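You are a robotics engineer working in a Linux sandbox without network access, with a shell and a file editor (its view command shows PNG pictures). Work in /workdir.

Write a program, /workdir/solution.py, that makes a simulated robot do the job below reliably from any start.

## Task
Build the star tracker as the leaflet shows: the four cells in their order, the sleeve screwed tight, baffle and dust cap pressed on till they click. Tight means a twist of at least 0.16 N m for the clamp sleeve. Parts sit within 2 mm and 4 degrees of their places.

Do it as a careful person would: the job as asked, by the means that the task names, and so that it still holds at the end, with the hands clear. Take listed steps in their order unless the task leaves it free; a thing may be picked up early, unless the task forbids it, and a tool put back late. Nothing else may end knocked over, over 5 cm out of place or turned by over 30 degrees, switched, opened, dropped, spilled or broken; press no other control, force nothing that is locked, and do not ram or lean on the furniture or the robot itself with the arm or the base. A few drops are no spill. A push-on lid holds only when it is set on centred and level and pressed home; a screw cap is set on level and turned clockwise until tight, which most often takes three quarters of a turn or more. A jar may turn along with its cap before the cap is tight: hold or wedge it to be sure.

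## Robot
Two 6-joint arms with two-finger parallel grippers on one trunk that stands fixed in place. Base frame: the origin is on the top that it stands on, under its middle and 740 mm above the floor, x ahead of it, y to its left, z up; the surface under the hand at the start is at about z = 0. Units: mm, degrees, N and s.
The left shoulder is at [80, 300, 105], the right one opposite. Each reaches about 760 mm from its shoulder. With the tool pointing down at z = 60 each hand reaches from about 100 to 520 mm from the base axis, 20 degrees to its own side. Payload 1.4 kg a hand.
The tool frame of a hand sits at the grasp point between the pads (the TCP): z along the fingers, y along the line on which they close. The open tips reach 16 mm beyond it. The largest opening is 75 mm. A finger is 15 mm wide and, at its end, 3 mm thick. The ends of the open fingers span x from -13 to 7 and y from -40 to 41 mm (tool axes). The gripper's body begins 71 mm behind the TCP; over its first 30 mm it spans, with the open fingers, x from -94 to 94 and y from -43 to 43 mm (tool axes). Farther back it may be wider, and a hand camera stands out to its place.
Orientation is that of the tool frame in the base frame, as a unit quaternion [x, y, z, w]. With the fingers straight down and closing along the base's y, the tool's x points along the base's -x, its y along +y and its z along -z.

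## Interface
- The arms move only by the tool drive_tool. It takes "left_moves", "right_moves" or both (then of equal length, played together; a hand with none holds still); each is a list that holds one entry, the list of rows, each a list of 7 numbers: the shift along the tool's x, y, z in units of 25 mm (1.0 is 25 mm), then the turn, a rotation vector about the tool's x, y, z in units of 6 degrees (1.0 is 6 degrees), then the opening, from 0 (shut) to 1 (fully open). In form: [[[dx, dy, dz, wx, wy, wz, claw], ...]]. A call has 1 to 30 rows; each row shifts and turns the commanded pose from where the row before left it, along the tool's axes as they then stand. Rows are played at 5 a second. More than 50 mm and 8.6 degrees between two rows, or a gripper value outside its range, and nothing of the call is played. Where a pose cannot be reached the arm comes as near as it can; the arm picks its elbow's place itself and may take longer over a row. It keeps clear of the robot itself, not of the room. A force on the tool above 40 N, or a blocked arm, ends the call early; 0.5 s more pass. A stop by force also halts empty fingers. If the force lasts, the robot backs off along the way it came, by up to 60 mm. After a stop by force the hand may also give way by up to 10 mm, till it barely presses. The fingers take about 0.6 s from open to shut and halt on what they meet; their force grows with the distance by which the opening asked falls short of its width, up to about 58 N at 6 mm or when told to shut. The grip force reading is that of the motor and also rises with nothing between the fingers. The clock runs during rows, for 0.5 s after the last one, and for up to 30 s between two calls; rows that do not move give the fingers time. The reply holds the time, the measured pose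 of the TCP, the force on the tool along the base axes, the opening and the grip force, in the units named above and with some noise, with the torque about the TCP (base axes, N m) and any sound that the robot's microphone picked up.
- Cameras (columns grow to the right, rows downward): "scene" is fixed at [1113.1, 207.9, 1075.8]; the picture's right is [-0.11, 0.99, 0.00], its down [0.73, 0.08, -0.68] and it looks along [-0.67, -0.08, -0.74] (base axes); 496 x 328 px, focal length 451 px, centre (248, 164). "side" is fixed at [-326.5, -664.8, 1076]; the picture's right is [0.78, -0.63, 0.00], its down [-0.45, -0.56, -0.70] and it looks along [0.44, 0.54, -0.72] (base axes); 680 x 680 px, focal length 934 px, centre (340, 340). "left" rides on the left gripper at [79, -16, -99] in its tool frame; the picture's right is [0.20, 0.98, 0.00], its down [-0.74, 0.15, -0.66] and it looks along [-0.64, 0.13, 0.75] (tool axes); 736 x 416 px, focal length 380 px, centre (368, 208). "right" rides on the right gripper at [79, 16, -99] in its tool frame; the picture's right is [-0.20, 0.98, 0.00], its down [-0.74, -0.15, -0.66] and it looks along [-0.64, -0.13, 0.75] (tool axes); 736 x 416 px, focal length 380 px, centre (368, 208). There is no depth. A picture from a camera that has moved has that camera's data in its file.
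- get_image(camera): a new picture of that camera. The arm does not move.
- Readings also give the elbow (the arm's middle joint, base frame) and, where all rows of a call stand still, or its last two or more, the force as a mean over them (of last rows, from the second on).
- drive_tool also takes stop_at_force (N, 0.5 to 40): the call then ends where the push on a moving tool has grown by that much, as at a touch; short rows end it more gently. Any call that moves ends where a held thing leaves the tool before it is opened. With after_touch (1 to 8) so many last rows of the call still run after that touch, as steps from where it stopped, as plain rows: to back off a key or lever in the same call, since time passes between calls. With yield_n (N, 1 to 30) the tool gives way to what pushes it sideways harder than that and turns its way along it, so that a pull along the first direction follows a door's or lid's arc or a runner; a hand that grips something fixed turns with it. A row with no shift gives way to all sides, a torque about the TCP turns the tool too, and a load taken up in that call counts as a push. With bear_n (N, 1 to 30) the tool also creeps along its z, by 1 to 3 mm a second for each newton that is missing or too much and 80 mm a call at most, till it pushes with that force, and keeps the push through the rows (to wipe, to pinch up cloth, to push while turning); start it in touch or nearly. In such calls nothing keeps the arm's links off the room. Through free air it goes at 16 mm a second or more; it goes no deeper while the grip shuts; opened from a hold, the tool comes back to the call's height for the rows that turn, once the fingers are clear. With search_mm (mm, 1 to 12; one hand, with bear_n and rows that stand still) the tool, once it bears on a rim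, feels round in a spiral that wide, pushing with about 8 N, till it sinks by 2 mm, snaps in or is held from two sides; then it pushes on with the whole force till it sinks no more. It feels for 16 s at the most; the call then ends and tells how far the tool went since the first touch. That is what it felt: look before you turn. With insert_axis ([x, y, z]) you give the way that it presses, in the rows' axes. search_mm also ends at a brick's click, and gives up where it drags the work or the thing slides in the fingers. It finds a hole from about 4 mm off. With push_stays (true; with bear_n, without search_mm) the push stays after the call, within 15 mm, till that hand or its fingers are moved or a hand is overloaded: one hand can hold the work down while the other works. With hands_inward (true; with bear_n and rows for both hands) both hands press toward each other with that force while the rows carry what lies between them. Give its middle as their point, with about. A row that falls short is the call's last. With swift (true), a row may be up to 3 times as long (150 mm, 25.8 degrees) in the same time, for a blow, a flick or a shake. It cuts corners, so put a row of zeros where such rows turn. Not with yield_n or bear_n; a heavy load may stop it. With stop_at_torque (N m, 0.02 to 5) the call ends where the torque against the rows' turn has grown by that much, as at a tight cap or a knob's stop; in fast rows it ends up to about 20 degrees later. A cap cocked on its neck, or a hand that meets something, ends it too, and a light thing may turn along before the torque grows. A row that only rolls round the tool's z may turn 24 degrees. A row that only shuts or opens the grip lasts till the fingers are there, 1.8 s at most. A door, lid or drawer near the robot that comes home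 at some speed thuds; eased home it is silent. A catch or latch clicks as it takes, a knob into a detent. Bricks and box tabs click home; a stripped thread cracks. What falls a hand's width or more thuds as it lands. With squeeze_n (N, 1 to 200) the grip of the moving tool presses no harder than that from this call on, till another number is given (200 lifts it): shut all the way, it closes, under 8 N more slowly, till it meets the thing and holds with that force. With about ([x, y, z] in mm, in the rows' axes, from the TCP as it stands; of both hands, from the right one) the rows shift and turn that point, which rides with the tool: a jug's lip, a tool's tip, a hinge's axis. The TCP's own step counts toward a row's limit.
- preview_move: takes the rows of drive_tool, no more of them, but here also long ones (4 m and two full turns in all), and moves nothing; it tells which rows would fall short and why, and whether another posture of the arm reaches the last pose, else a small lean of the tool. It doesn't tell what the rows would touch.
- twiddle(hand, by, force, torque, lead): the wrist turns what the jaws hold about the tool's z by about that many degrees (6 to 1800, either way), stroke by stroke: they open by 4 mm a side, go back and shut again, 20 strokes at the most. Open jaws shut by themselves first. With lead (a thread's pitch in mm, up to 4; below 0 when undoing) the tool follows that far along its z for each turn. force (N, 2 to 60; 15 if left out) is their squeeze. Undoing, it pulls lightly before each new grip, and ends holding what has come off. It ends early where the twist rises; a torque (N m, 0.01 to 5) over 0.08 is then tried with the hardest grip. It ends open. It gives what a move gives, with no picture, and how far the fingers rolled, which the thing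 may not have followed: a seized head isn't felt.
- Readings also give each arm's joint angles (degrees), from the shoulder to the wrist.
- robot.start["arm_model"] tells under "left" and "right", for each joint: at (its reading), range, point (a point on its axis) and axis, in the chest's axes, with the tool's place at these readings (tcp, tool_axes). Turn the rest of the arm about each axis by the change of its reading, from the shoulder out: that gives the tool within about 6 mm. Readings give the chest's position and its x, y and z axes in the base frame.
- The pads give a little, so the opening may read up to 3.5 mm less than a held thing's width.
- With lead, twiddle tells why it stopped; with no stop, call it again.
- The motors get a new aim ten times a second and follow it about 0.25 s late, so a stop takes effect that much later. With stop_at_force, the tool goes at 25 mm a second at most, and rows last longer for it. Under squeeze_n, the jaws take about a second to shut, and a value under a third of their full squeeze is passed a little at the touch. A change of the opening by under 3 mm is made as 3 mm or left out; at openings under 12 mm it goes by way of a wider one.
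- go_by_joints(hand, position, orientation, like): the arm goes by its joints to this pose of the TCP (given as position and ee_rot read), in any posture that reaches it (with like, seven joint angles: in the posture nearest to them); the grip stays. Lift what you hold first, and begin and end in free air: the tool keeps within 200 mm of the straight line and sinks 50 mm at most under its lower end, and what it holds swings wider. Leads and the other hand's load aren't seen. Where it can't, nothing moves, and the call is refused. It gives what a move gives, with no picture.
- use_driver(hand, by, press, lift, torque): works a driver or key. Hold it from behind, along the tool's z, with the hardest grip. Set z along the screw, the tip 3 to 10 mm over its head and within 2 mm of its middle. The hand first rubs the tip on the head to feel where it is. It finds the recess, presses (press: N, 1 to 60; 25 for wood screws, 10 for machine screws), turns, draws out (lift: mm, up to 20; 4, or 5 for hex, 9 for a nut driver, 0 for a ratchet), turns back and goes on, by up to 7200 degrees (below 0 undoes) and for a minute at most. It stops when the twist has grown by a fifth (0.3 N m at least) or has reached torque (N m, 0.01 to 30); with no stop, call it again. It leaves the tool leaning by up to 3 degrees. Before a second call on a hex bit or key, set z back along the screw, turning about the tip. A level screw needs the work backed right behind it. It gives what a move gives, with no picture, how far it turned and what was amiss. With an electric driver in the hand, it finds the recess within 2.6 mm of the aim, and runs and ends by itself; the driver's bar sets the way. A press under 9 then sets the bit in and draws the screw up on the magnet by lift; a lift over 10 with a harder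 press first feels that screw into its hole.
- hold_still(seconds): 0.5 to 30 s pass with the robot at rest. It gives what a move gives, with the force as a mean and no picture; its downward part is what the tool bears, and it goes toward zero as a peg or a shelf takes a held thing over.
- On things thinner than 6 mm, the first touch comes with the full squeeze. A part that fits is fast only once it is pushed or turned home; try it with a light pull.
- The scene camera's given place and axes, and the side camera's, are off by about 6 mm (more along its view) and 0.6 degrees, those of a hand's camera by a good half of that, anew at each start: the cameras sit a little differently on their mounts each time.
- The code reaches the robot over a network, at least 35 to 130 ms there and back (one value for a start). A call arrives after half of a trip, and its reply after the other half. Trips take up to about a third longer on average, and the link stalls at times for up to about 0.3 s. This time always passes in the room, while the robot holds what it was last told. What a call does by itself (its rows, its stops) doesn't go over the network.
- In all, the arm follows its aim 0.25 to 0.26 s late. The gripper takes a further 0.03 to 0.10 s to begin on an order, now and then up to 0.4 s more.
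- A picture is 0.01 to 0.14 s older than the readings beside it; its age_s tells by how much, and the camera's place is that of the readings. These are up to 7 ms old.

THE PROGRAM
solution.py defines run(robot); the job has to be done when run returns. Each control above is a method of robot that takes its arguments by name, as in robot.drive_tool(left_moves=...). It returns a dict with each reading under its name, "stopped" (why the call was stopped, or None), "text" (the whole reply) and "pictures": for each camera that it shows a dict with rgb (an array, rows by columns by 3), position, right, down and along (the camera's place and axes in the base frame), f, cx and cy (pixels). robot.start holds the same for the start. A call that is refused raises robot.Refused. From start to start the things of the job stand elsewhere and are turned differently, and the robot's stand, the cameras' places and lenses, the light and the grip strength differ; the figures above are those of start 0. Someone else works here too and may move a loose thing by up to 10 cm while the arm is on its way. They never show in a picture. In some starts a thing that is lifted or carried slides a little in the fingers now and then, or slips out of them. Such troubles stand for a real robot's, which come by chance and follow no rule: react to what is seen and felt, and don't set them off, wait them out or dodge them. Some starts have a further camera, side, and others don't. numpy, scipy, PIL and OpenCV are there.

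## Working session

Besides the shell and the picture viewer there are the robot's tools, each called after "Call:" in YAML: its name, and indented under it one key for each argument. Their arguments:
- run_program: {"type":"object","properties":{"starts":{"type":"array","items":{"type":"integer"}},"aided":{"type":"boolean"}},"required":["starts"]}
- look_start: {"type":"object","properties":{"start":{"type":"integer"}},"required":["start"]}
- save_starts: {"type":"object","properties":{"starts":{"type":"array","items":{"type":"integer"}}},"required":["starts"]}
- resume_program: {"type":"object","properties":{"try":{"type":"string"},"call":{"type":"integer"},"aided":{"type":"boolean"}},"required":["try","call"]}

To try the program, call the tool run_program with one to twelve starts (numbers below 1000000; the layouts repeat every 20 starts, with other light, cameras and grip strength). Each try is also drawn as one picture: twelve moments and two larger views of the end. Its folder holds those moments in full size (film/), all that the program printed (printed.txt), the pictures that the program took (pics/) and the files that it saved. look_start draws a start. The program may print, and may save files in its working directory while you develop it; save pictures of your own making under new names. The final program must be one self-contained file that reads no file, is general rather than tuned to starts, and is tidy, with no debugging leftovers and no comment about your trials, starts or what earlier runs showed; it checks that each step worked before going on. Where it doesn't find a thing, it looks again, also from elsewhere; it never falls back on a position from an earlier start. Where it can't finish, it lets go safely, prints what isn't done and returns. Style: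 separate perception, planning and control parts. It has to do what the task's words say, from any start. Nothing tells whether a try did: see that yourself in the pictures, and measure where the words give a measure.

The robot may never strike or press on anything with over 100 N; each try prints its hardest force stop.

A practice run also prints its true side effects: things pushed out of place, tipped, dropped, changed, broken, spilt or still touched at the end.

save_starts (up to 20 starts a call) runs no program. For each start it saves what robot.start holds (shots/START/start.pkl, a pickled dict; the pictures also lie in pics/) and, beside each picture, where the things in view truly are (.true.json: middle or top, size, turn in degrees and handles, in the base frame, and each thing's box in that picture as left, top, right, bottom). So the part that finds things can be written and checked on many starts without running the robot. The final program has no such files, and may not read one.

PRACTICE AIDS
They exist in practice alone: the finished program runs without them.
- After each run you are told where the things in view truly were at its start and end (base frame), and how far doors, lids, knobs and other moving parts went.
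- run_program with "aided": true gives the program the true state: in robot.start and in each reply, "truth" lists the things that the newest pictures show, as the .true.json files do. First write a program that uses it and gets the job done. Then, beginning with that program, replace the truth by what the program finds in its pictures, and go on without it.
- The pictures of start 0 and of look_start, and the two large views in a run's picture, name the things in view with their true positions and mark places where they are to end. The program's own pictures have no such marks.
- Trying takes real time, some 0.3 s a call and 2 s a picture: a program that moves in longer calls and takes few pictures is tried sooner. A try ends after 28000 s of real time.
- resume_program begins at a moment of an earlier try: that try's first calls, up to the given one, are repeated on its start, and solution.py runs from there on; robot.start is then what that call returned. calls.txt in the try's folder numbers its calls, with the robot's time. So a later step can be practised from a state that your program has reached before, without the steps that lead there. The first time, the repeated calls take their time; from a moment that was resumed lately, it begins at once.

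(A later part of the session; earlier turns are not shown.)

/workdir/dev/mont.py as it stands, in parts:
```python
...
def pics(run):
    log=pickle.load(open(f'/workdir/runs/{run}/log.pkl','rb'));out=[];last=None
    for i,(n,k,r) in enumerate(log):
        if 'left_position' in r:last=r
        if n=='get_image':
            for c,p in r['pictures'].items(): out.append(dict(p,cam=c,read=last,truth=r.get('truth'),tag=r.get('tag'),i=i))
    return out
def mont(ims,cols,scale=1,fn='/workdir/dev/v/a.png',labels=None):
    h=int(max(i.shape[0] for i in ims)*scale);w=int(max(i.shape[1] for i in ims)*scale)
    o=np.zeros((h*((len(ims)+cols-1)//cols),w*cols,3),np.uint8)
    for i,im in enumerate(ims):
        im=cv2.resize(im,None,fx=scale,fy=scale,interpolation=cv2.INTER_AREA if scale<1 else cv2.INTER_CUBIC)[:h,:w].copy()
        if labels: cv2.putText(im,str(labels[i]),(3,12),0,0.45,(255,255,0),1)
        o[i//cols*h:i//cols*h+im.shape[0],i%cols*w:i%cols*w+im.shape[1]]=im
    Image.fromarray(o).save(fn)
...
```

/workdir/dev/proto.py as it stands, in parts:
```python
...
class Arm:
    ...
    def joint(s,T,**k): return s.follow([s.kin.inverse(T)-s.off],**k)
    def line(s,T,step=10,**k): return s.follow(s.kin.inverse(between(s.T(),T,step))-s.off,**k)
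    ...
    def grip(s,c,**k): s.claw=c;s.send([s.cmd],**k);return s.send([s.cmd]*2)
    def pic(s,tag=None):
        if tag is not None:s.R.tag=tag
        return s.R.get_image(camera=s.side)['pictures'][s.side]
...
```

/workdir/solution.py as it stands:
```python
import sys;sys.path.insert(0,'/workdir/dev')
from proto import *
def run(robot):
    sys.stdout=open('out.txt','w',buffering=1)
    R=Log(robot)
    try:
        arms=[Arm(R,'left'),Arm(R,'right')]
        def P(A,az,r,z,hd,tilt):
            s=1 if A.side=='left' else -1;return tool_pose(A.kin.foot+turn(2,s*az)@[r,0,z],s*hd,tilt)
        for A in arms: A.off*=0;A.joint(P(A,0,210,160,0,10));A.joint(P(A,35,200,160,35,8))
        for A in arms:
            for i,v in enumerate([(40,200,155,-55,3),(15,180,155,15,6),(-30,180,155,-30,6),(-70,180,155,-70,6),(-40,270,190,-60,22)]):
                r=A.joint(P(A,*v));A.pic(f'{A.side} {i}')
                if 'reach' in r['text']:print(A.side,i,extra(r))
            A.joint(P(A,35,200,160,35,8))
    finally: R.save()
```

Call:
run_program:
  starts: [20,21,22,23,24,25,26,27,28,29]
  aided: true

```text
start 20: the program ran to its end; ended at 41 s after 26 calls; force stops 0; side effects: none; picture: runs/020_start20/film.png
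truly, at the start (base frame, mm): filter cell middle [162.0, -239.0, 9.0], turned 68.0 degrees; thick lens cell middle [411.0, 64.0, 13.0], turned -98.0 degrees; aperture cell middle [404.0, 205.0, 8.0], turned 122.0 degrees; thin lens cell middle [208.0, -25.0, 10.0], turned -76.0 degrees; clamp sleeve middle [146.0, 56.0, 28.0], turned -169.0 degrees; light baffle middle [321.0, -136.0, 28.0], turned -140.0 degrees; dust cap middle [376.0, 387.0, 12.0], turned 70.0 degrees; leaflet middle [595.0, 230.0, 133.0], turned -100.0 degrees
truly, at the end (base frame, mm): filter cell middle [162.0, -239.0, 9.0], turned 68.0 degrees; thick lens cell middle [411.0, 64.0, 13.0], turned -98.0 degrees; aperture cell middle [404.0, 205.0, 8.0], turned 122.0 degrees; thin lens cell middle [208.0, -25.0, 10.0], turned -76.0 degrees; clamp sleeve middle [146.0, 56.0, 28.0], turned -169.0 degrees; light baffle middle [321.0, -136.0, 28.0], turned -140.0 degrees; dust cap middle [376.0, 387.0, 12.0], turned 70.0 degrees; leaflet middle [595.0, 230.0, 133.0], turned -100.0 degrees

start 21: the program ran to its end; ended at 42 s after 26 calls; force stops 0; side effects: none; picture: runs/020_start21/film.png
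truly, at the start (base frame, mm): filter cell middle [122.0, -138.0, 9.0], turned 106.0 degrees; thick lens cell middle [410.0, -124.0, 13.0], turned -59.0 degrees; aperture cell middle [231.0, 219.0, 8.0], turned -55.0 degrees; thin lens cell middle [284.0, -282.0, 10.0], turned -46.0 degrees; clamp sleeve middle [432.0, 114.0, 28.0], turned -20.0 degrees; light baffle middle [260.0, 55.0, 28.0], turned -70.0 degrees; dust cap middle [316.0, 290.0, 12.0], turned 81.0 degrees; leaflet middle [606.0, -74.0, 133.0], turned -92.0 degrees
truly, at the end (base frame, mm): filter cell middle [122.0, -138.0, 9.0], turned 106.0 degrees; thick lens cell middle [410.0, -124.0, 13.0], turned -59.0 degrees; aperture cell middle [231.0, 219.0, 8.0], turned -55.0 degrees; thin lens cell middle [284.0, -282.0, 10.0], turned -46.0 degrees; clamp sleeve middle [432.0, 114.0, 28.0], turned -20.0 degrees; light baffle middle [260.0, 55.0, 28.0], turned -70.0 degrees; dust cap middle [316.0, 290.0, 12.0], turned 81.0 degrees

start 22: the program ran to its end; ended at 40 s after 26 calls; force stops 0; side effects: none; picture: runs/020_start22/film.png
truly, at the start (base frame, mm): filter cell middle [198.0, -377.0, 9.0], turned 132.0 degrees; thick lens cell middle [334.0, -50.0, 13.0], turned -149.0 degrees; aperture cell middle [320.0, 243.0, 8.0], turned 34.0 degrees; thin lens cell middle [103.0, 0.0, 10.0], turned -148.0 degrees; clamp sleeve middle [330.0, 118.0, 28.0], turned 32.0 degrees; light baffle middle [80.0, -95.0, 28.0], turned 88.0 degrees; dust cap middle [164.0, 181.0, 12.0], turned 54.0 degrees; leaflet middle [519.0, -22.0, 133.0], turned -90.0 degrees
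truly, at the end (base frame, mm): filter cell middle [198.0, -377.0, 9.0], turned 132.0 degrees; thick lens cell middle [334.0, -50.0, 13.0], turned -149.0 degrees; aperture cell middle [320.0, 243.0, 8.0], turned 34.0 degrees; thin lens cell middle [103.0, 0.0, 10.0], turned -148.0 degrees; clamp sleeve middle [330.0, 118.0, 28.0], turned 32.0 degrees; light baffle middle [80.0, -95.0, 28.0], turned 88.0 degrees; dust cap middle [164.0, 181.0, 12.0], turned 54.0 degrees; sensor housing middle [-10.0, 780.0, 35.0], turned -90.0 degrees

start 23: the program ran to its end; ended at 42 s after 26 calls; force stops 0; side effects: none; picture: runs/020_start23/film.png
truly, at the start (base frame, mm): filter cell middle [241.0, -510.0, 9.0], turned 177.0 degrees; thick lens cell middle [157.0, -246.0, 13.0], turned 174.0 degrees; aperture cell middle [391.0, -129.0, 8.0], turned -106.0 degrees; thin lens cell middle [344.0, -262.0, 10.0], turned -167.0 degrees; clamp sleeve middle [190.0, -64.0, 28.0], turned -118.0 degrees; light baffle middle [374.0, -467.0, 28.0], turned -73.0 degrees; dust cap middle [178.0, 80.0, 12.0], turned 131.0 degrees; leaflet middle [541.0, -68.0, 133.0], turned -91.0 degrees
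truly, at the end (base frame, mm): filter cell middle [241.0, -510.0, 9.0], turned 177.0 degrees; thick lens cell middle [157.0, -246.0, 13.0], turned 174.0 degrees; aperture cell middle [391.0, -129.0, 8.0], turned -106.0 degrees; thin lens cell middle [344.0, -262.0, 10.0], turned -167.0 degrees; clamp sleeve middle [190.0, -64.0, 28.0], turned -118.0 degrees; light baffle middle [374.0, -467.0, 28.0], turned -73.0 degrees; dust cap middle [178.0, 80.0, 12.0], turned 131.0 degrees; sensor housing middle [40.0, 680.0, 35.0], turned -90.0 degrees

start 24: the program ran to its end; ended at 41 s after 26 calls; force stops 0; side effects: none; picture: runs/020_start24/film.png
truly, at the start (base frame, mm): filter cell middle [287.0, -300.0, 9.0], turned -137.0 degrees; thick lens cell middle [172.0, -283.0, 13.0], turned 168.0 degrees; aperture cell middle [151.0, 29.0, 8.0], turned 69.0 degrees; thin lens cell middle [403.0, -332.0, 10.0], turned -78.0 degrees; clamp sleeve middle [244.0, -76.0, 28.0], turned -163.0 degrees; light baffle middle [383.0, -35.0, 28.0], turned 42.0 degrees; dust cap middle [402.0, 135.0, 12.0], turned -125.0 degrees; leaflet middle [593.0, -273.0, 133.0], turned -81.0 degrees
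truly, at the end (base frame, mm): filter cell middle [287.0, -300.0, 9.0], turned -137.0 degrees; thick lens cell middle [172.0, -283.0, 13.0], turned 168.0 degrees; aperture cell middle [151.0, 29.0, 8.0], turned 69.0 degrees; thin lens cell middle [403.0, -332.0, 10.0], turned -78.0 degrees; clamp sleeve middle [244.0, -76.0, 28.0], turned -163.0 degrees; light baffle middle [383.0, -35.0, 28.0], turned 42.0 degrees; dust cap middle [402.0, 135.0, 12.0], turned -125.0 degrees; sensor housing middle [40.0, 630.0, 35.0], turned -90.0 degrees; leaflet middle [593.0, -273.0, 133.0], turned -81.0 degrees; circuit board middle [40.0, 800.0, 29.0], turned -95.0 degrees

start 25: the program ran to its end; ended at 41 s after 26 calls; force stops 0; side effects: none; picture: runs/020_start25/film.png
truly, at the start (base frame, mm): filter cell middle [232.0, 66.0, 9.0], turned -146.0 degrees; thick lens cell middle [95.0, 33.0, 13.0], turned -174.0 degrees; aperture cell middle [413.0, 22.0, 8.0], turned -99.0 degrees; thin lens cell middle [410.0, -115.0, 10.0], turned 25.0 degrees; clamp sleeve middle [134.0, -146.0, 28.0], turned 53.0 degrees; light baffle middle [349.0, -211.0, 28.0], turned 63.0 degrees; dust cap middle [220.0, 192.0, 12.0], turned 80.0 degrees; leaflet middle [598.0, 35.0, 133.0], turned -100.0 degrees
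truly, at the end (base frame, mm): filter cell middle [232.0, 66.0, 9.0], turned -146.0 degrees; thick lens cell middle [95.0, 33.0, 13.0], turned -174.0 degrees; aperture cell middle [413.0, 22.0, 8.0], turned -99.0 degrees; thin lens cell middle [410.0, -115.0, 10.0], turned 25.0 degrees; clamp sleeve middle [134.0, -146.0, 28.0], turned 53.0 degrees; light baffle middle [349.0, -211.0, 28.0], turned 63.0 degrees; dust cap middle [220.0, 192.0, 12.0], turned 80.0 degrees; sensor housing middle [40.0, 730.0, 35.0], turned -90.0 degrees

start 26: the program ran to its end; ended at 41 s after 26 calls; force stops 0; side effects: none; picture: runs/020_start26/film.png
truly, at the start (base frame, mm): filter cell middle [141.0, -480.0, 9.0], turned -4.0 degrees; thick lens cell middle [366.0, -64.0, 13.0], turned -47.0 degrees; aperture cell middle [225.0, 1.0, 8.0], turned 100.0 degrees; thin lens cell middle [376.0, -287.0, 10.0], turned 91.0 degrees; clamp sleeve middle [466.0, 105.0, 28.0], turned -42.0 degrees; light baffle middle [180.0, -337.0, 28.0], turned -23.0 degrees; dust cap middle [165.0, -121.0, 12.0], turned 30.0 degrees; leaflet middle [586.0, -269.0, 133.0], turned -76.0 degrees
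truly, at the end (base frame, mm): filter cell middle [141.0, -480.0, 9.0], turned -4.0 degrees; thick lens cell middle [366.0, -64.0, 13.0], turned -47.0 degrees; aperture cell middle [225.0, 1.0, 8.0], turned 100.0 degrees; thin lens cell middle [376.0, -287.0, 10.0], turned 91.0 degrees; clamp sleeve middle [466.0, 105.0, 28.0], turned -42.0 degrees; light baffle middle [180.0, -337.0, 28.0], turned -23.0 degrees; dust cap middle [165.0, -121.0, 12.0], turned 30.0 degrees; leaflet middle [586.0, -269.0, 133.0], turned -76.0 degrees

start 27: the program ran to its end; ended at 42 s after 26 calls; force stops 0; side effects: none; picture: runs/020_start27/film.png
truly, at the start (base frame, mm): filter cell middle [152.0, -207.0, 9.0], turned 8.0 degrees; thick lens cell middle [392.0, -14.0, 13.0], turned -130.0 degrees; aperture cell middle [425.0, -163.0, 8.0], turned -67.0 degrees; thin lens cell middle [232.0, -302.0, 10.0], turned 123.0 degrees; clamp sleeve middle [273.0, -49.0, 28.0], turned 158.0 degrees; light baffle middle [411.0, -330.0, 28.0], turned -54.0 degrees; dust cap middle [222.0, 118.0, 12.0], turned 149.0 degrees; leaflet middle [596.0, -205.0, 133.0], turned -98.0 degrees
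truly, at the end (base frame, mm): filter cell middle [152.0, -207.0, 9.0], turned 8.0 degrees; thick lens cell middle [392.0, -14.0, 13.0], turned -130.0 degrees; aperture cell middle [425.0, -163.0, 8.0], turned -67.0 degrees; thin lens cell middle [232.0, -302.0, 10.0], turned 123.0 degrees; clamp sleeve middle [273.0, -49.0, 28.0], turned 158.0 degrees; light baffle middle [411.0, -330.0, 28.0], turned -54.0 degrees; dust cap middle [222.0, 118.0, 12.0], turned 149.0 degrees; leaflet middle [596.0, -205.0, 133.0], turned -98.0 degrees

start 28: the program ran to its end; ended at 42 s after 26 calls; force stops 0; side effects: none; picture: runs/020_start28/film.png
truly, at the start (base frame, mm): filter cell middle [157.0, -86.0, 9.0], turned -26.0 degrees; thick lens cell middle [305.0, 164.0, 13.0], turned 146.0 degrees; aperture cell middle [67.0, 104.0, 8.0], turned 106.0 degrees; thin lens cell middle [227.0, 153.0, 10.0], turned 166.0 degrees; clamp sleeve middle [437.0, -13.0, 28.0], turned 167.0 degrees; light baffle middle [342.0, -121.0, 28.0], turned -145.0 degrees; dust cap middle [254.0, 371.0, 12.0], turned -12.0 degrees; leaflet middle [608.0, -14.0, 133.0], turned -91.0 degrees
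truly, at the end (base frame, mm): filter cell middle [157.0, -86.0, 9.0], turned -26.0 degrees; thick lens cell middle [305.0, 164.0, 13.0], turned 146.0 degrees; aperture cell middle [67.0, 104.0, 8.0], turned 106.0 degrees; thin lens cell middle [227.0, 153.0, 10.0], turned 166.0 degrees; clamp sleeve middle [437.0, -13.0, 28.0], turned 167.0 degrees; light baffle middle [342.0, -121.0, 28.0], turned -145.0 degrees; dust cap middle [254.0, 371.0, 12.0], turned -12.0 degrees

start 29: the program ran to its end; ended at 41 s after 26 calls; force stops 0; side effects: none; picture: runs/020_start29/film.png
truly, at the start (base frame, mm): filter cell middle [206.0, -184.0, 9.0], turned 19.0 degrees; thick lens cell middle [306.0, 121.0, 13.0], turned 145.0 degrees; aperture cell middle [206.0, 72.0, 8.0], turned -13.0 degrees; thin lens cell middle [337.0, -221.0, 10.0], turned 48.0 degrees; clamp sleeve middle [366.0, -91.0, 28.0], turned 83.0 degrees; light baffle middle [254.0, -272.0, 28.0], turned -93.0 degrees; dust cap middle [64.0, 104.0, 12.0], turned -158.0 degrees; leaflet middle [607.0, -87.0, 133.0], turned -83.0 degrees
truly, at the end (base frame, mm): filter cell middle [206.0, -184.0, 9.0], turned 19.0 degrees; thick lens cell middle [306.0, 121.0, 13.0], turned 145.0 degrees; aperture cell middle [206.0, 72.0, 8.0], turned -13.0 degrees; thin lens cell middle [337.0, -221.0, 10.0], turned 48.0 degrees; clamp sleeve middle [366.0, -91.0, 28.0], turned 83.0 degrees; light baffle middle [254.0, -272.0, 28.0], turned -93.0 degrees; dust cap middle [64.0, 104.0, 12.0], turned -158.0 degrees; sensor housing middle [40.0, 730.0, 35.0], turned -90.0 degrees
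```

```bash
cd /workdir; cat runs/020*/out.txt | cut -c1-250 | head; python3 dev/mont.py 020_start20 all 2 1
```

```text
(no output)
```

View /workdir/dev/v/a.png

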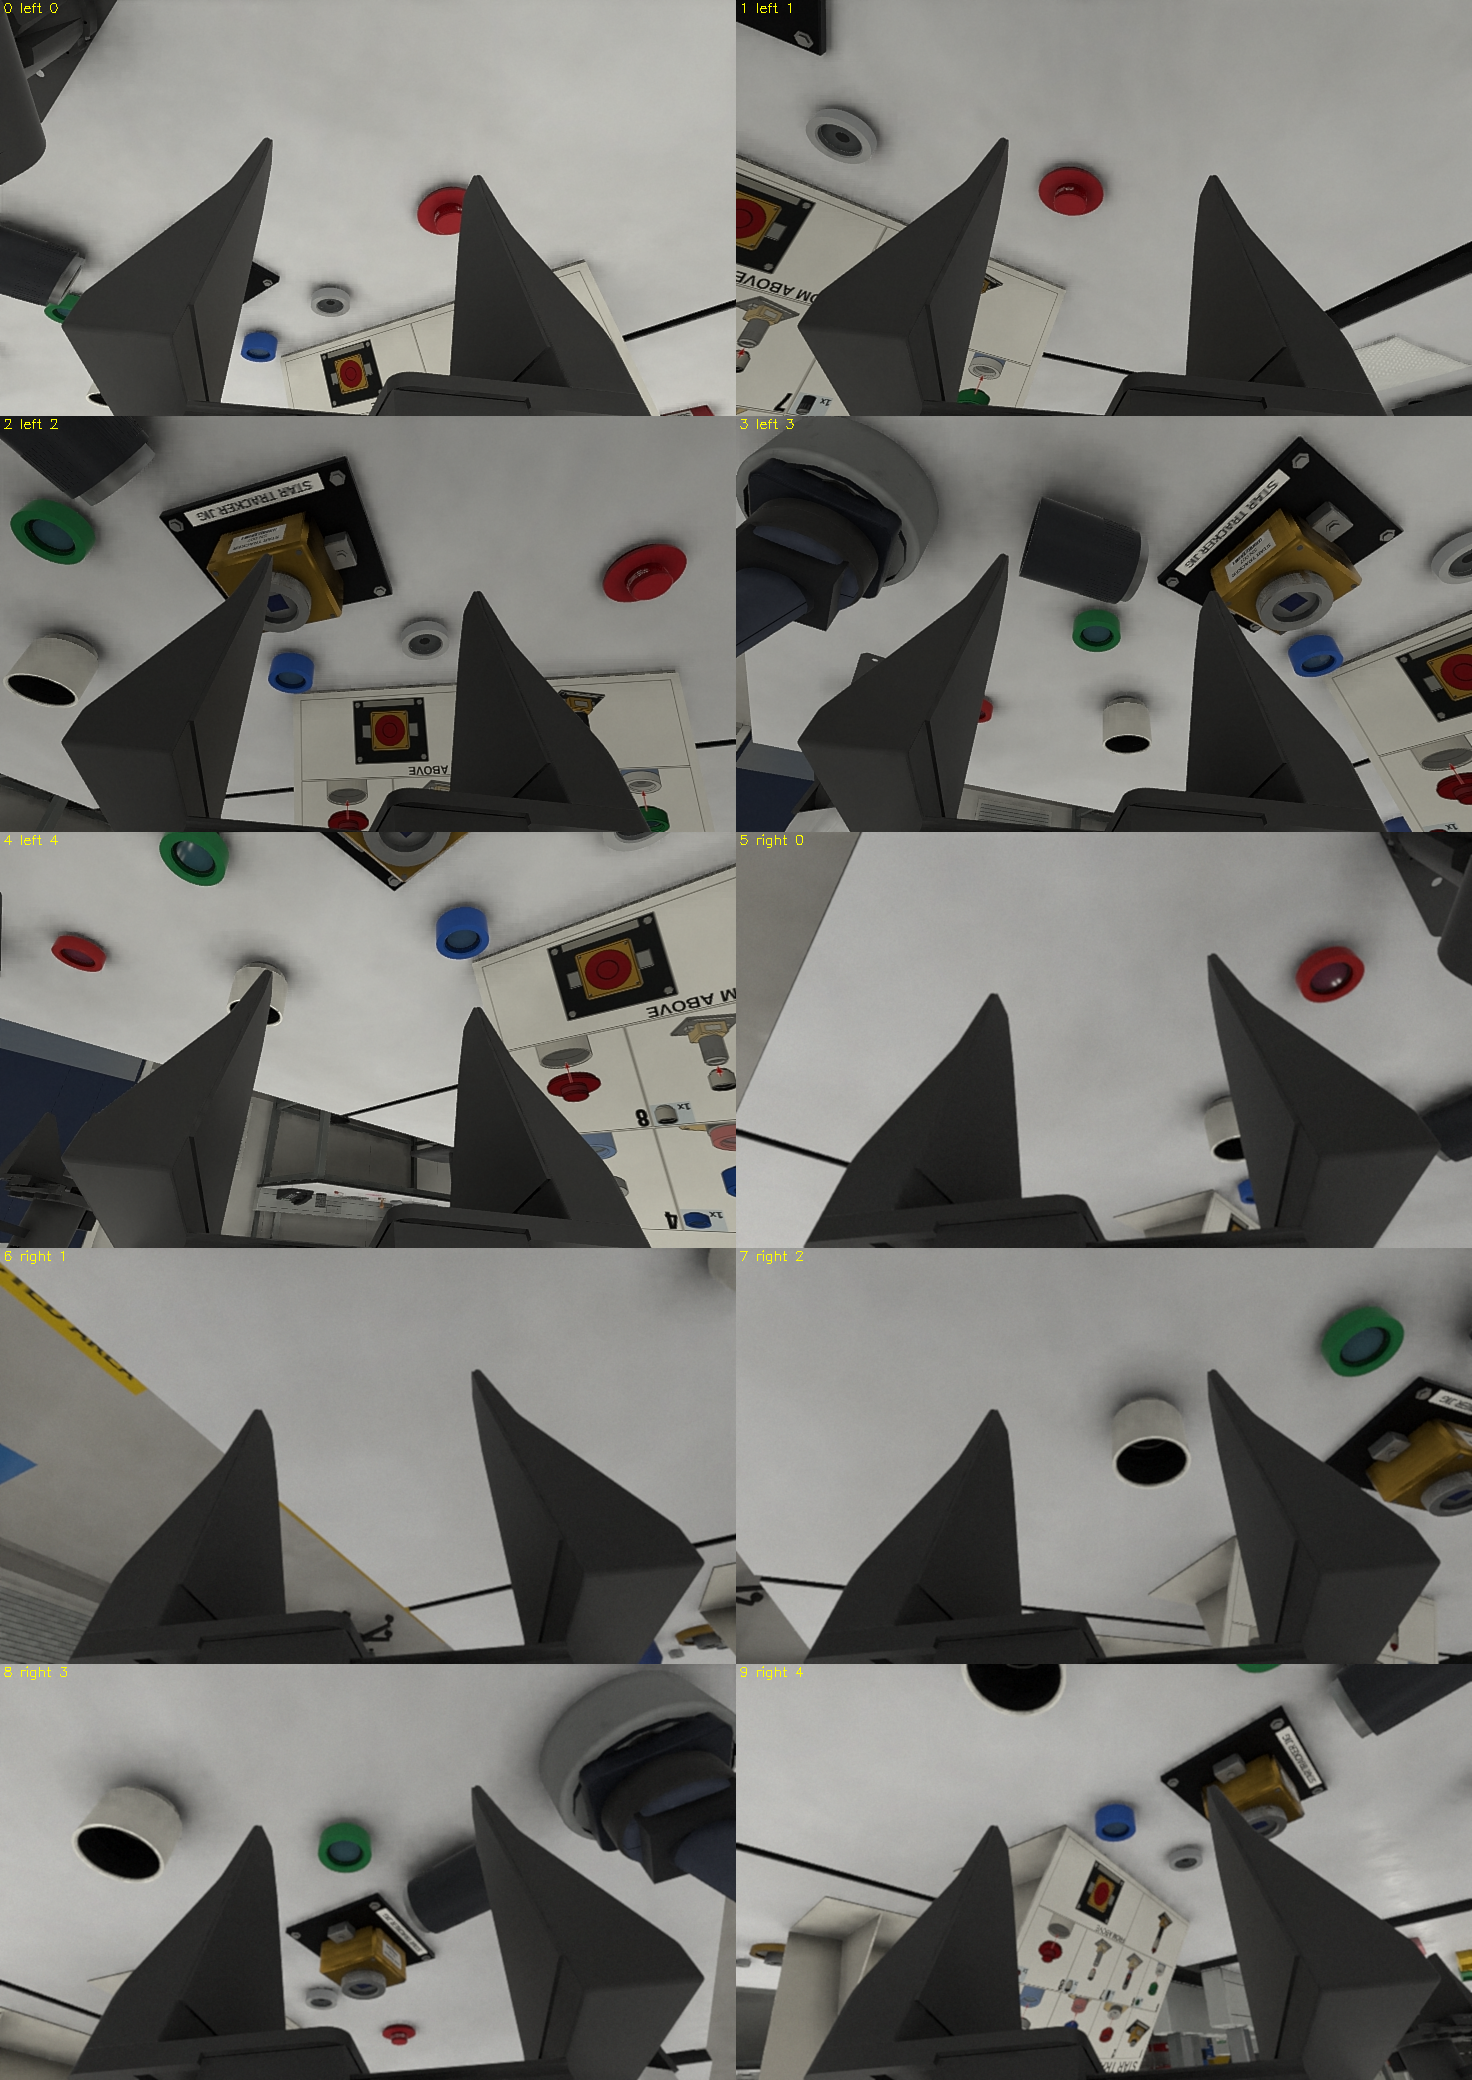

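```bash
cd /workdir; python3 - <<'E'
s=open('solution.py').read()
s=s.replace("""            A.joint(P(A,35,200,160,35,8))
    finally""","""            A.joint(P(A,35,200,160,35,8))
            if A.side=='left':
                A.joint(P(A,35,200,100,35,-15));A.pic('gap1');A.grip(.5);A.pic('gap.5');A.grip(0);A.pic('gap0');A.grip(1);A.joint(P(A,35,200,160,35,8))
    finally""")
open('solution.py','w').write(s)
E
```

```text
(no output)
```

Call:
run_program:
  starts: [30,31,32,33,34,35,36,37,38,39]
  aided: true

```text
start 30: the program ran to its end; ended at 54 s after 37 calls; force stops 0; side effects: none; picture: runs/021_start30/film.png
truly, at the start (base frame, mm): filter cell middle [168.0, -189.0, 9.0], turned 29.0 degrees; thick lens cell middle [206.0, 196.0, 13.0], turned 3.0 degrees; aperture cell middle [346.0, 160.0, 8.0], turned -64.0 degrees; thin lens cell middle [163.0, -39.0, 10.0], turned -75.0 degrees; clamp sleeve middle [407.0, -79.0, 28.0], turned 86.0 degrees; light baffle middle [370.0, -193.0, 28.0], turned 67.0 degrees; dust cap middle [327.0, 377.0, 12.0], turned 53.0 degrees; leaflet middle [592.0, 28.0, 133.0], turned -79.0 degrees
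truly, at the end (base frame, mm): filter cell middle [168.0, -189.0, 9.0], turned 29.0 degrees; thick lens cell middle [206.0, 196.0, 13.0], turned 3.0 degrees; aperture cell middle [346.0, 160.0, 8.0], turned -64.0 degrees; thin lens cell middle [163.0, -39.0, 10.0], turned -75.0 degrees; clamp sleeve middle [407.0, -79.0, 28.0], turned 86.0 degrees; light baffle middle [370.0, -193.0, 28.0], turned 67.0 degrees; dust cap middle [327.0, 377.0, 12.0], turned 53.0 degrees

start 31: the program ran to its end; ended at 50 s after 37 calls; force stops 0; side effects: none; picture: runs/021_start31/film.png
truly, at the start (base frame, mm): filter cell middle [279.0, -311.0, 9.0], turned 8.0 degrees; thick lens cell middle [181.0, 163.0, 13.0], turned 97.0 degrees; aperture cell middle [370.0, 233.0, 8.0], turned -161.0 degrees; thin lens cell middle [354.0, -208.0, 10.0], turned 5.0 degrees; clamp sleeve middle [436.0, -81.0, 28.0], turned 127.0 degrees; light baffle middle [170.0, -74.0, 28.0], turned 153.0 degrees; dust cap middle [286.0, 276.0, 12.0], turned 14.0 degrees; leaflet middle [618.0, 84.0, 133.0], turned -89.0 degrees
truly, at the end (base frame, mm): filter cell middle [279.0, -311.0, 9.0], turned 8.0 degrees; thick lens cell middle [181.0, 163.0, 13.0], turned 97.0 degrees; aperture cell middle [370.0, 233.0, 8.0], turned -161.0 degrees; thin lens cell middle [354.0, -208.0, 10.0], turned 5.0 degrees; clamp sleeve middle [436.0, -81.0, 28.0], turned 127.0 degrees; light baffle middle [170.0, -74.0, 28.0], turned 153.0 degrees; dust cap middle [286.0, 276.0, 12.0], turned 14.0 degrees

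start 32: the program ran to its end; ended at 51 s after 37 calls; force stops 0; side effects: none; picture: runs/021_start32/film.png
truly, at the start (base frame, mm): filter cell middle [437.0, -162.0, 9.0], turned 13.0 degrees; thick lens cell middle [103.0, -141.0, 13.0], turned -39.0 degrees; aperture cell middle [402.0, 264.0, 8.0], turned 16.0 degrees; thin lens cell middle [417.0, -362.0, 10.0], turned -134.0 degrees; clamp sleeve middle [324.0, 119.0, 28.0], turned -102.0 degrees; light baffle middle [295.0, -277.0, 28.0], turned 169.0 degrees; dust cap middle [352.0, 16.0, 12.0], turned -18.0 degrees; leaflet middle [588.0, -46.0, 133.0], turned -89.0 degrees
truly, at the end (base frame, mm): filter cell middle [437.0, -162.0, 9.0], turned 13.0 degrees; thick lens cell middle [103.0, -141.0, 13.0], turned -39.0 degrees; aperture cell middle [402.0, 264.0, 8.0], turned 16.0 degrees; thin lens cell middle [417.0, -362.0, 10.0], turned -134.0 degrees; clamp sleeve middle [324.0, 119.0, 28.0], turned -102.0 degrees; light baffle middle [295.0, -277.0, 28.0], turned 169.0 degrees; dust cap middle [352.0, 16.0, 12.0], turned -18.0 degrees; sensor housing middle [40.0, 730.0, 35.0], turned -90.0 degrees

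start 33: the program ran to its end; ended at 52 s after 37 calls; force stops 0; side effects: none; picture: runs/021_start33/film.png
truly, at the start (base frame, mm): filter cell middle [260.0, -329.0, 9.0], turned -55.0 degrees; thick lens cell middle [275.0, 83.0, 13.0], turned 92.0 degrees; aperture cell middle [150.0, 35.0, 8.0], turned 6.0 degrees; thin lens cell middle [347.0, -285.0, 10.0], turned 118.0 degrees; clamp sleeve middle [368.0, 35.0, 28.0], turned 92.0 degrees; light baffle middle [394.0, -151.0, 28.0], turned 101.0 degrees; dust cap middle [343.0, 251.0, 12.0], turned 73.0 degrees; leaflet middle [585.0, -149.0, 133.0], turned -98.0 degrees
truly, at the end (base frame, mm): filter cell middle [260.0, -329.0, 9.0], turned -55.0 degrees; thick lens cell middle [275.0, 83.0, 13.0], turned 92.0 degrees; aperture cell middle [150.0, 35.0, 8.0], turned 6.0 degrees; thin lens cell middle [347.0, -285.0, 10.0], turned 118.0 degrees; clamp sleeve middle [368.0, 35.0, 28.0], turned 92.0 degrees; light baffle middle [394.0, -151.0, 28.0], turned 101.0 degrees; dust cap middle [343.0, 251.0, 12.0], turned 73.0 degrees; sensor housing middle [40.0, 780.0, 35.0], turned -90.0 degrees; leaflet middle [585.0, -149.0, 133.0], turned -98.0 degrees

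start 34: the program ran to its end; ended at 52 s after 37 calls; force stops 0; side effects: none; picture: runs/021_start34/film.png
truly, at the start (base frame, mm): filter cell middle [236.0, -338.0, 9.0], turned 89.0 degrees; thick lens cell middle [154.0, 53.0, 13.0], turned 138.0 degrees; aperture cell middle [70.0, 88.0, 8.0], turned -154.0 degrees; thin lens cell middle [356.0, -105.0, 11.0], turned -102.0 degrees; clamp sleeve middle [366.0, 91.0, 28.0], turned 52.0 degrees; light baffle middle [189.0, -160.0, 28.0], turned -51.0 degrees; dust cap middle [408.0, 251.0, 12.0], turned -20.0 degrees; leaflet middle [611.0, -154.0, 133.0], turned -88.0 degrees
truly, at the end (base frame, mm): filter cell middle [236.0, -338.0, 9.0], turned 89.0 degrees; thick lens cell middle [154.0, 53.0, 13.0], turned 138.0 degrees; aperture cell middle [70.0, 88.0, 8.0], turned -154.0 degrees; thin lens cell middle [356.0, -105.0, 11.0], turned -102.0 degrees; clamp sleeve middle [366.0, 91.0, 28.0], turned 52.0 degrees; light baffle middle [189.0, -160.0, 28.0], turned -51.0 degrees; dust cap middle [408.0, 251.0, 12.0], turned -20.0 degrees

start 35: the program ran to its end; ended at 50 s after 37 calls; force stops 0; side effects: none; picture: runs/021_start35/film.png
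truly, at the start (base frame, mm): filter cell middle [147.0, -199.0, 9.0], turned 100.0 degrees; thick lens cell middle [91.0, 148.0, 13.0], turned -178.0 degrees; aperture cell middle [363.0, -90.0, 8.0], turned 156.0 degrees; thin lens cell middle [107.0, -13.0, 10.0], turned -39.0 degrees; clamp sleeve middle [352.0, 128.0, 28.0], turned -134.0 degrees; light baffle middle [292.0, -177.0, 28.0], turned 97.0 degrees; dust cap middle [245.0, 209.0, 12.0], turned -106.0 degrees; leaflet middle [560.0, -132.0, 133.0], turned -90.0 degrees
truly, at the end (base frame, mm): filter cell middle [147.0, -199.0, 9.0], turned 100.0 degrees; thick lens cell middle [91.0, 148.0, 13.0], turned -178.0 degrees; aperture cell middle [363.0, -90.0, 8.0], turned 156.0 degrees; thin lens cell middle [107.0, -13.0, 10.0], turned -39.0 degrees; clamp sleeve middle [352.0, 128.0, 28.0], turned -134.0 degrees; light baffle middle [292.0, -177.0, 28.0], turned 97.0 degrees; dust cap middle [245.0, 209.0, 12.0], turned -106.0 degrees; leaflet middle [560.0, -132.0, 133.0], turned -90.0 degrees

start 36: the program ran to its end; ended at 50 s after 37 calls; force stops 0; side effects: none; picture: runs/021_start36/film.png
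truly, at the start (base frame, mm): filter cell middle [114.0, -119.0, 9.0], turned -122.0 degrees; thick lens cell middle [292.0, 174.0, 13.0], turned 142.0 degrees; aperture cell middle [222.0, 335.0, 8.0], turned 56.0 degrees; thin lens cell middle [287.0, -209.0, 10.0], turned -69.0 degrees; clamp sleeve middle [444.0, -43.0, 28.0], turned -64.0 degrees; light baffle middle [290.0, -373.0, 28.0], turned -23.0 degrees; dust cap middle [425.0, 166.0, 12.0], turned 135.0 degrees; leaflet middle [606.0, -43.0, 133.0], turned -90.0 degrees
truly, at the end (base frame, mm): filter cell middle [114.0, -119.0, 9.0], turned -122.0 degrees; thick lens cell middle [292.0, 174.0, 13.0], turned 142.0 degrees; aperture cell middle [222.0, 335.0, 8.0], turned 56.0 degrees; thin lens cell middle [287.0, -209.0, 10.0], turned -69.0 degrees; clamp sleeve middle [444.0, -43.0, 28.0], turned -64.0 degrees; light baffle middle [290.0, -373.0, 28.0], turned -23.0 degrees; dust cap middle [425.0, 166.0, 12.0], turned 135.0 degrees

start 37: the program ran to its end; ended at 51 s after 37 calls; force stops 0; side effects: none; picture: runs/021_start37/film.png
truly, at the start (base frame, mm): filter cell middle [230.0, -251.0, 9.0], turned -134.0 degrees; thick lens cell middle [171.0, -159.0, 13.0], turned 89.0 degrees; aperture cell middle [165.0, 71.0, 8.0], turned 84.0 degrees; thin lens cell middle [326.0, 40.0, 10.0], turned -163.0 degrees; clamp sleeve middle [289.0, 215.0, 28.0], turned -19.0 degrees; light baffle middle [359.0, -132.0, 28.0], turned -143.0 degrees; dust cap middle [94.0, 158.0, 12.0], turned 162.0 degrees; leaflet middle [550.0, -87.0, 133.0], turned -92.0 degrees
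truly, at the end (base frame, mm): filter cell middle [230.0, -251.0, 9.0], turned -134.0 degrees; thick lens cell middle [171.0, -159.0, 13.0], turned 89.0 degrees; aperture cell middle [165.0, 71.0, 8.0], turned 84.0 degrees; thin lens cell middle [326.0, 40.0, 10.0], turned -163.0 degrees; clamp sleeve middle [289.0, 215.0, 28.0], turned -19.0 degrees; light baffle middle [359.0, -132.0, 28.0], turned -143.0 degrees; dust cap middle [94.0, 158.0, 12.0], turned 162.0 degrees

start 38: the program ran to its end; ended at 54 s after 37 calls; force stops 0; side effects: none; picture: runs/021_start38/film.png
truly, at the start (base frame, mm): filter cell middle [403.0, -400.0, 9.0], turned -176.0 degrees; thick lens cell middle [327.0, 163.0, 13.0], turned 96.0 degrees; aperture cell middle [250.0, -25.0, 8.0], turned -78.0 degrees; thin lens cell middle [381.0, -76.0, 10.0], turned -34.0 degrees; clamp sleeve middle [412.0, 60.0, 28.0], turned -138.0 degrees; light baffle middle [419.0, -252.0, 28.0], turned -61.0 degrees; dust cap middle [226.0, 114.0, 12.0], turned -121.0 degrees; leaflet middle [583.0, -146.0, 133.0], turned -89.0 degrees
truly, at the end (base frame, mm): filter cell middle [403.0, -400.0, 9.0], turned -176.0 degrees; thick lens cell middle [327.0, 163.0, 13.0], turned 96.0 degrees; aperture cell middle [250.0, -25.0, 8.0], turned -78.0 degrees; thin lens cell middle [381.0, -76.0, 10.0], turned -34.0 degrees; clamp sleeve middle [412.0, 60.0, 28.0], turned -138.0 degrees; light baffle middle [419.0, -252.0, 28.0], turned -61.0 degrees; dust cap middle [226.0, 114.0, 12.0], turned -121.0 degrees; sensor housing middle [40.0, 630.0, 35.0], turned -90.0 degrees; circuit board middle [40.0, 800.0, 29.0], turned -95.0 degrees

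start 39: the program ran to its end; ended at 50 s after 37 calls; force stops 0; side effects: none; picture: runs/021_start39/film.png
truly, at the start (base frame, mm): filter cell middle [329.0, -349.0, 9.0], turned -99.0 degrees; thick lens cell middle [240.0, -11.0, 13.0], turned 31.0 degrees; aperture cell middle [425.0, 114.0, 8.0], turned 131.0 degrees; thin lens cell middle [406.0, -126.0, 10.0], turned 20.0 degrees; clamp sleeve middle [444.0, -22.0, 28.0], turned 66.0 degrees; light baffle middle [156.0, -237.0, 28.0], turned -165.0 degrees; dust cap middle [117.0, 140.0, 12.0], turned -32.0 degrees; leaflet middle [608.0, -271.0, 133.0], turned -89.0 degrees
truly, at the end (base frame, mm): filter cell middle [329.0, -349.0, 9.0], turned -99.0 degrees; thick lens cell middle [240.0, -11.0, 13.0], turned 31.0 degrees; aperture cell middle [425.0, 114.0, 8.0], turned 131.0 degrees; thin lens cell middle [406.0, -126.0, 10.0], turned 20.0 degrees; clamp sleeve middle [444.0, -22.0, 28.0], turned 66.0 degrees; light baffle middle [156.0, -237.0, 28.0], turned -165.0 degrees; dust cap middle [117.0, 140.0, 12.0], turned -32.0 degrees; leaflet middle [608.0, -271.0, 133.0], turned -89.0 degrees
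```

```bash
cd /workdir; cat runs/021*/out.txt | cut -c1-250 | head; python3 - <<'E'
import sys;sys.path.insert(0,'/workdir/dev')
from geo import *
P=pics('021_start33')
g=lambda im:(255*np.clip(im/200.,0,1)**0.5).astype(np.uint8)
ims=[]
for i in (5,7):
    im=cv2.resize(g(P[i]['rgb']),None,fx=2,fy=2,interpolation=cv2.INTER_CUBIC)[200:]
    for x in range(0,736,50): cv2.line(im,(2*x,0),(2*x,8),(255,0,0));cv2.putText(im,str(x),(2*x,20),0,.4,(255,0,0))
    for y in range(100,416,50): cv2.line(im,(0,2*y-200),(8,2*y-200),(255,0,0));cv2.putText(im,str(y),(10,2*y-196),0,.4,(255,0,0))
    ims.append(im)
mont(ims,1)
E
```

```text
(no output)
```

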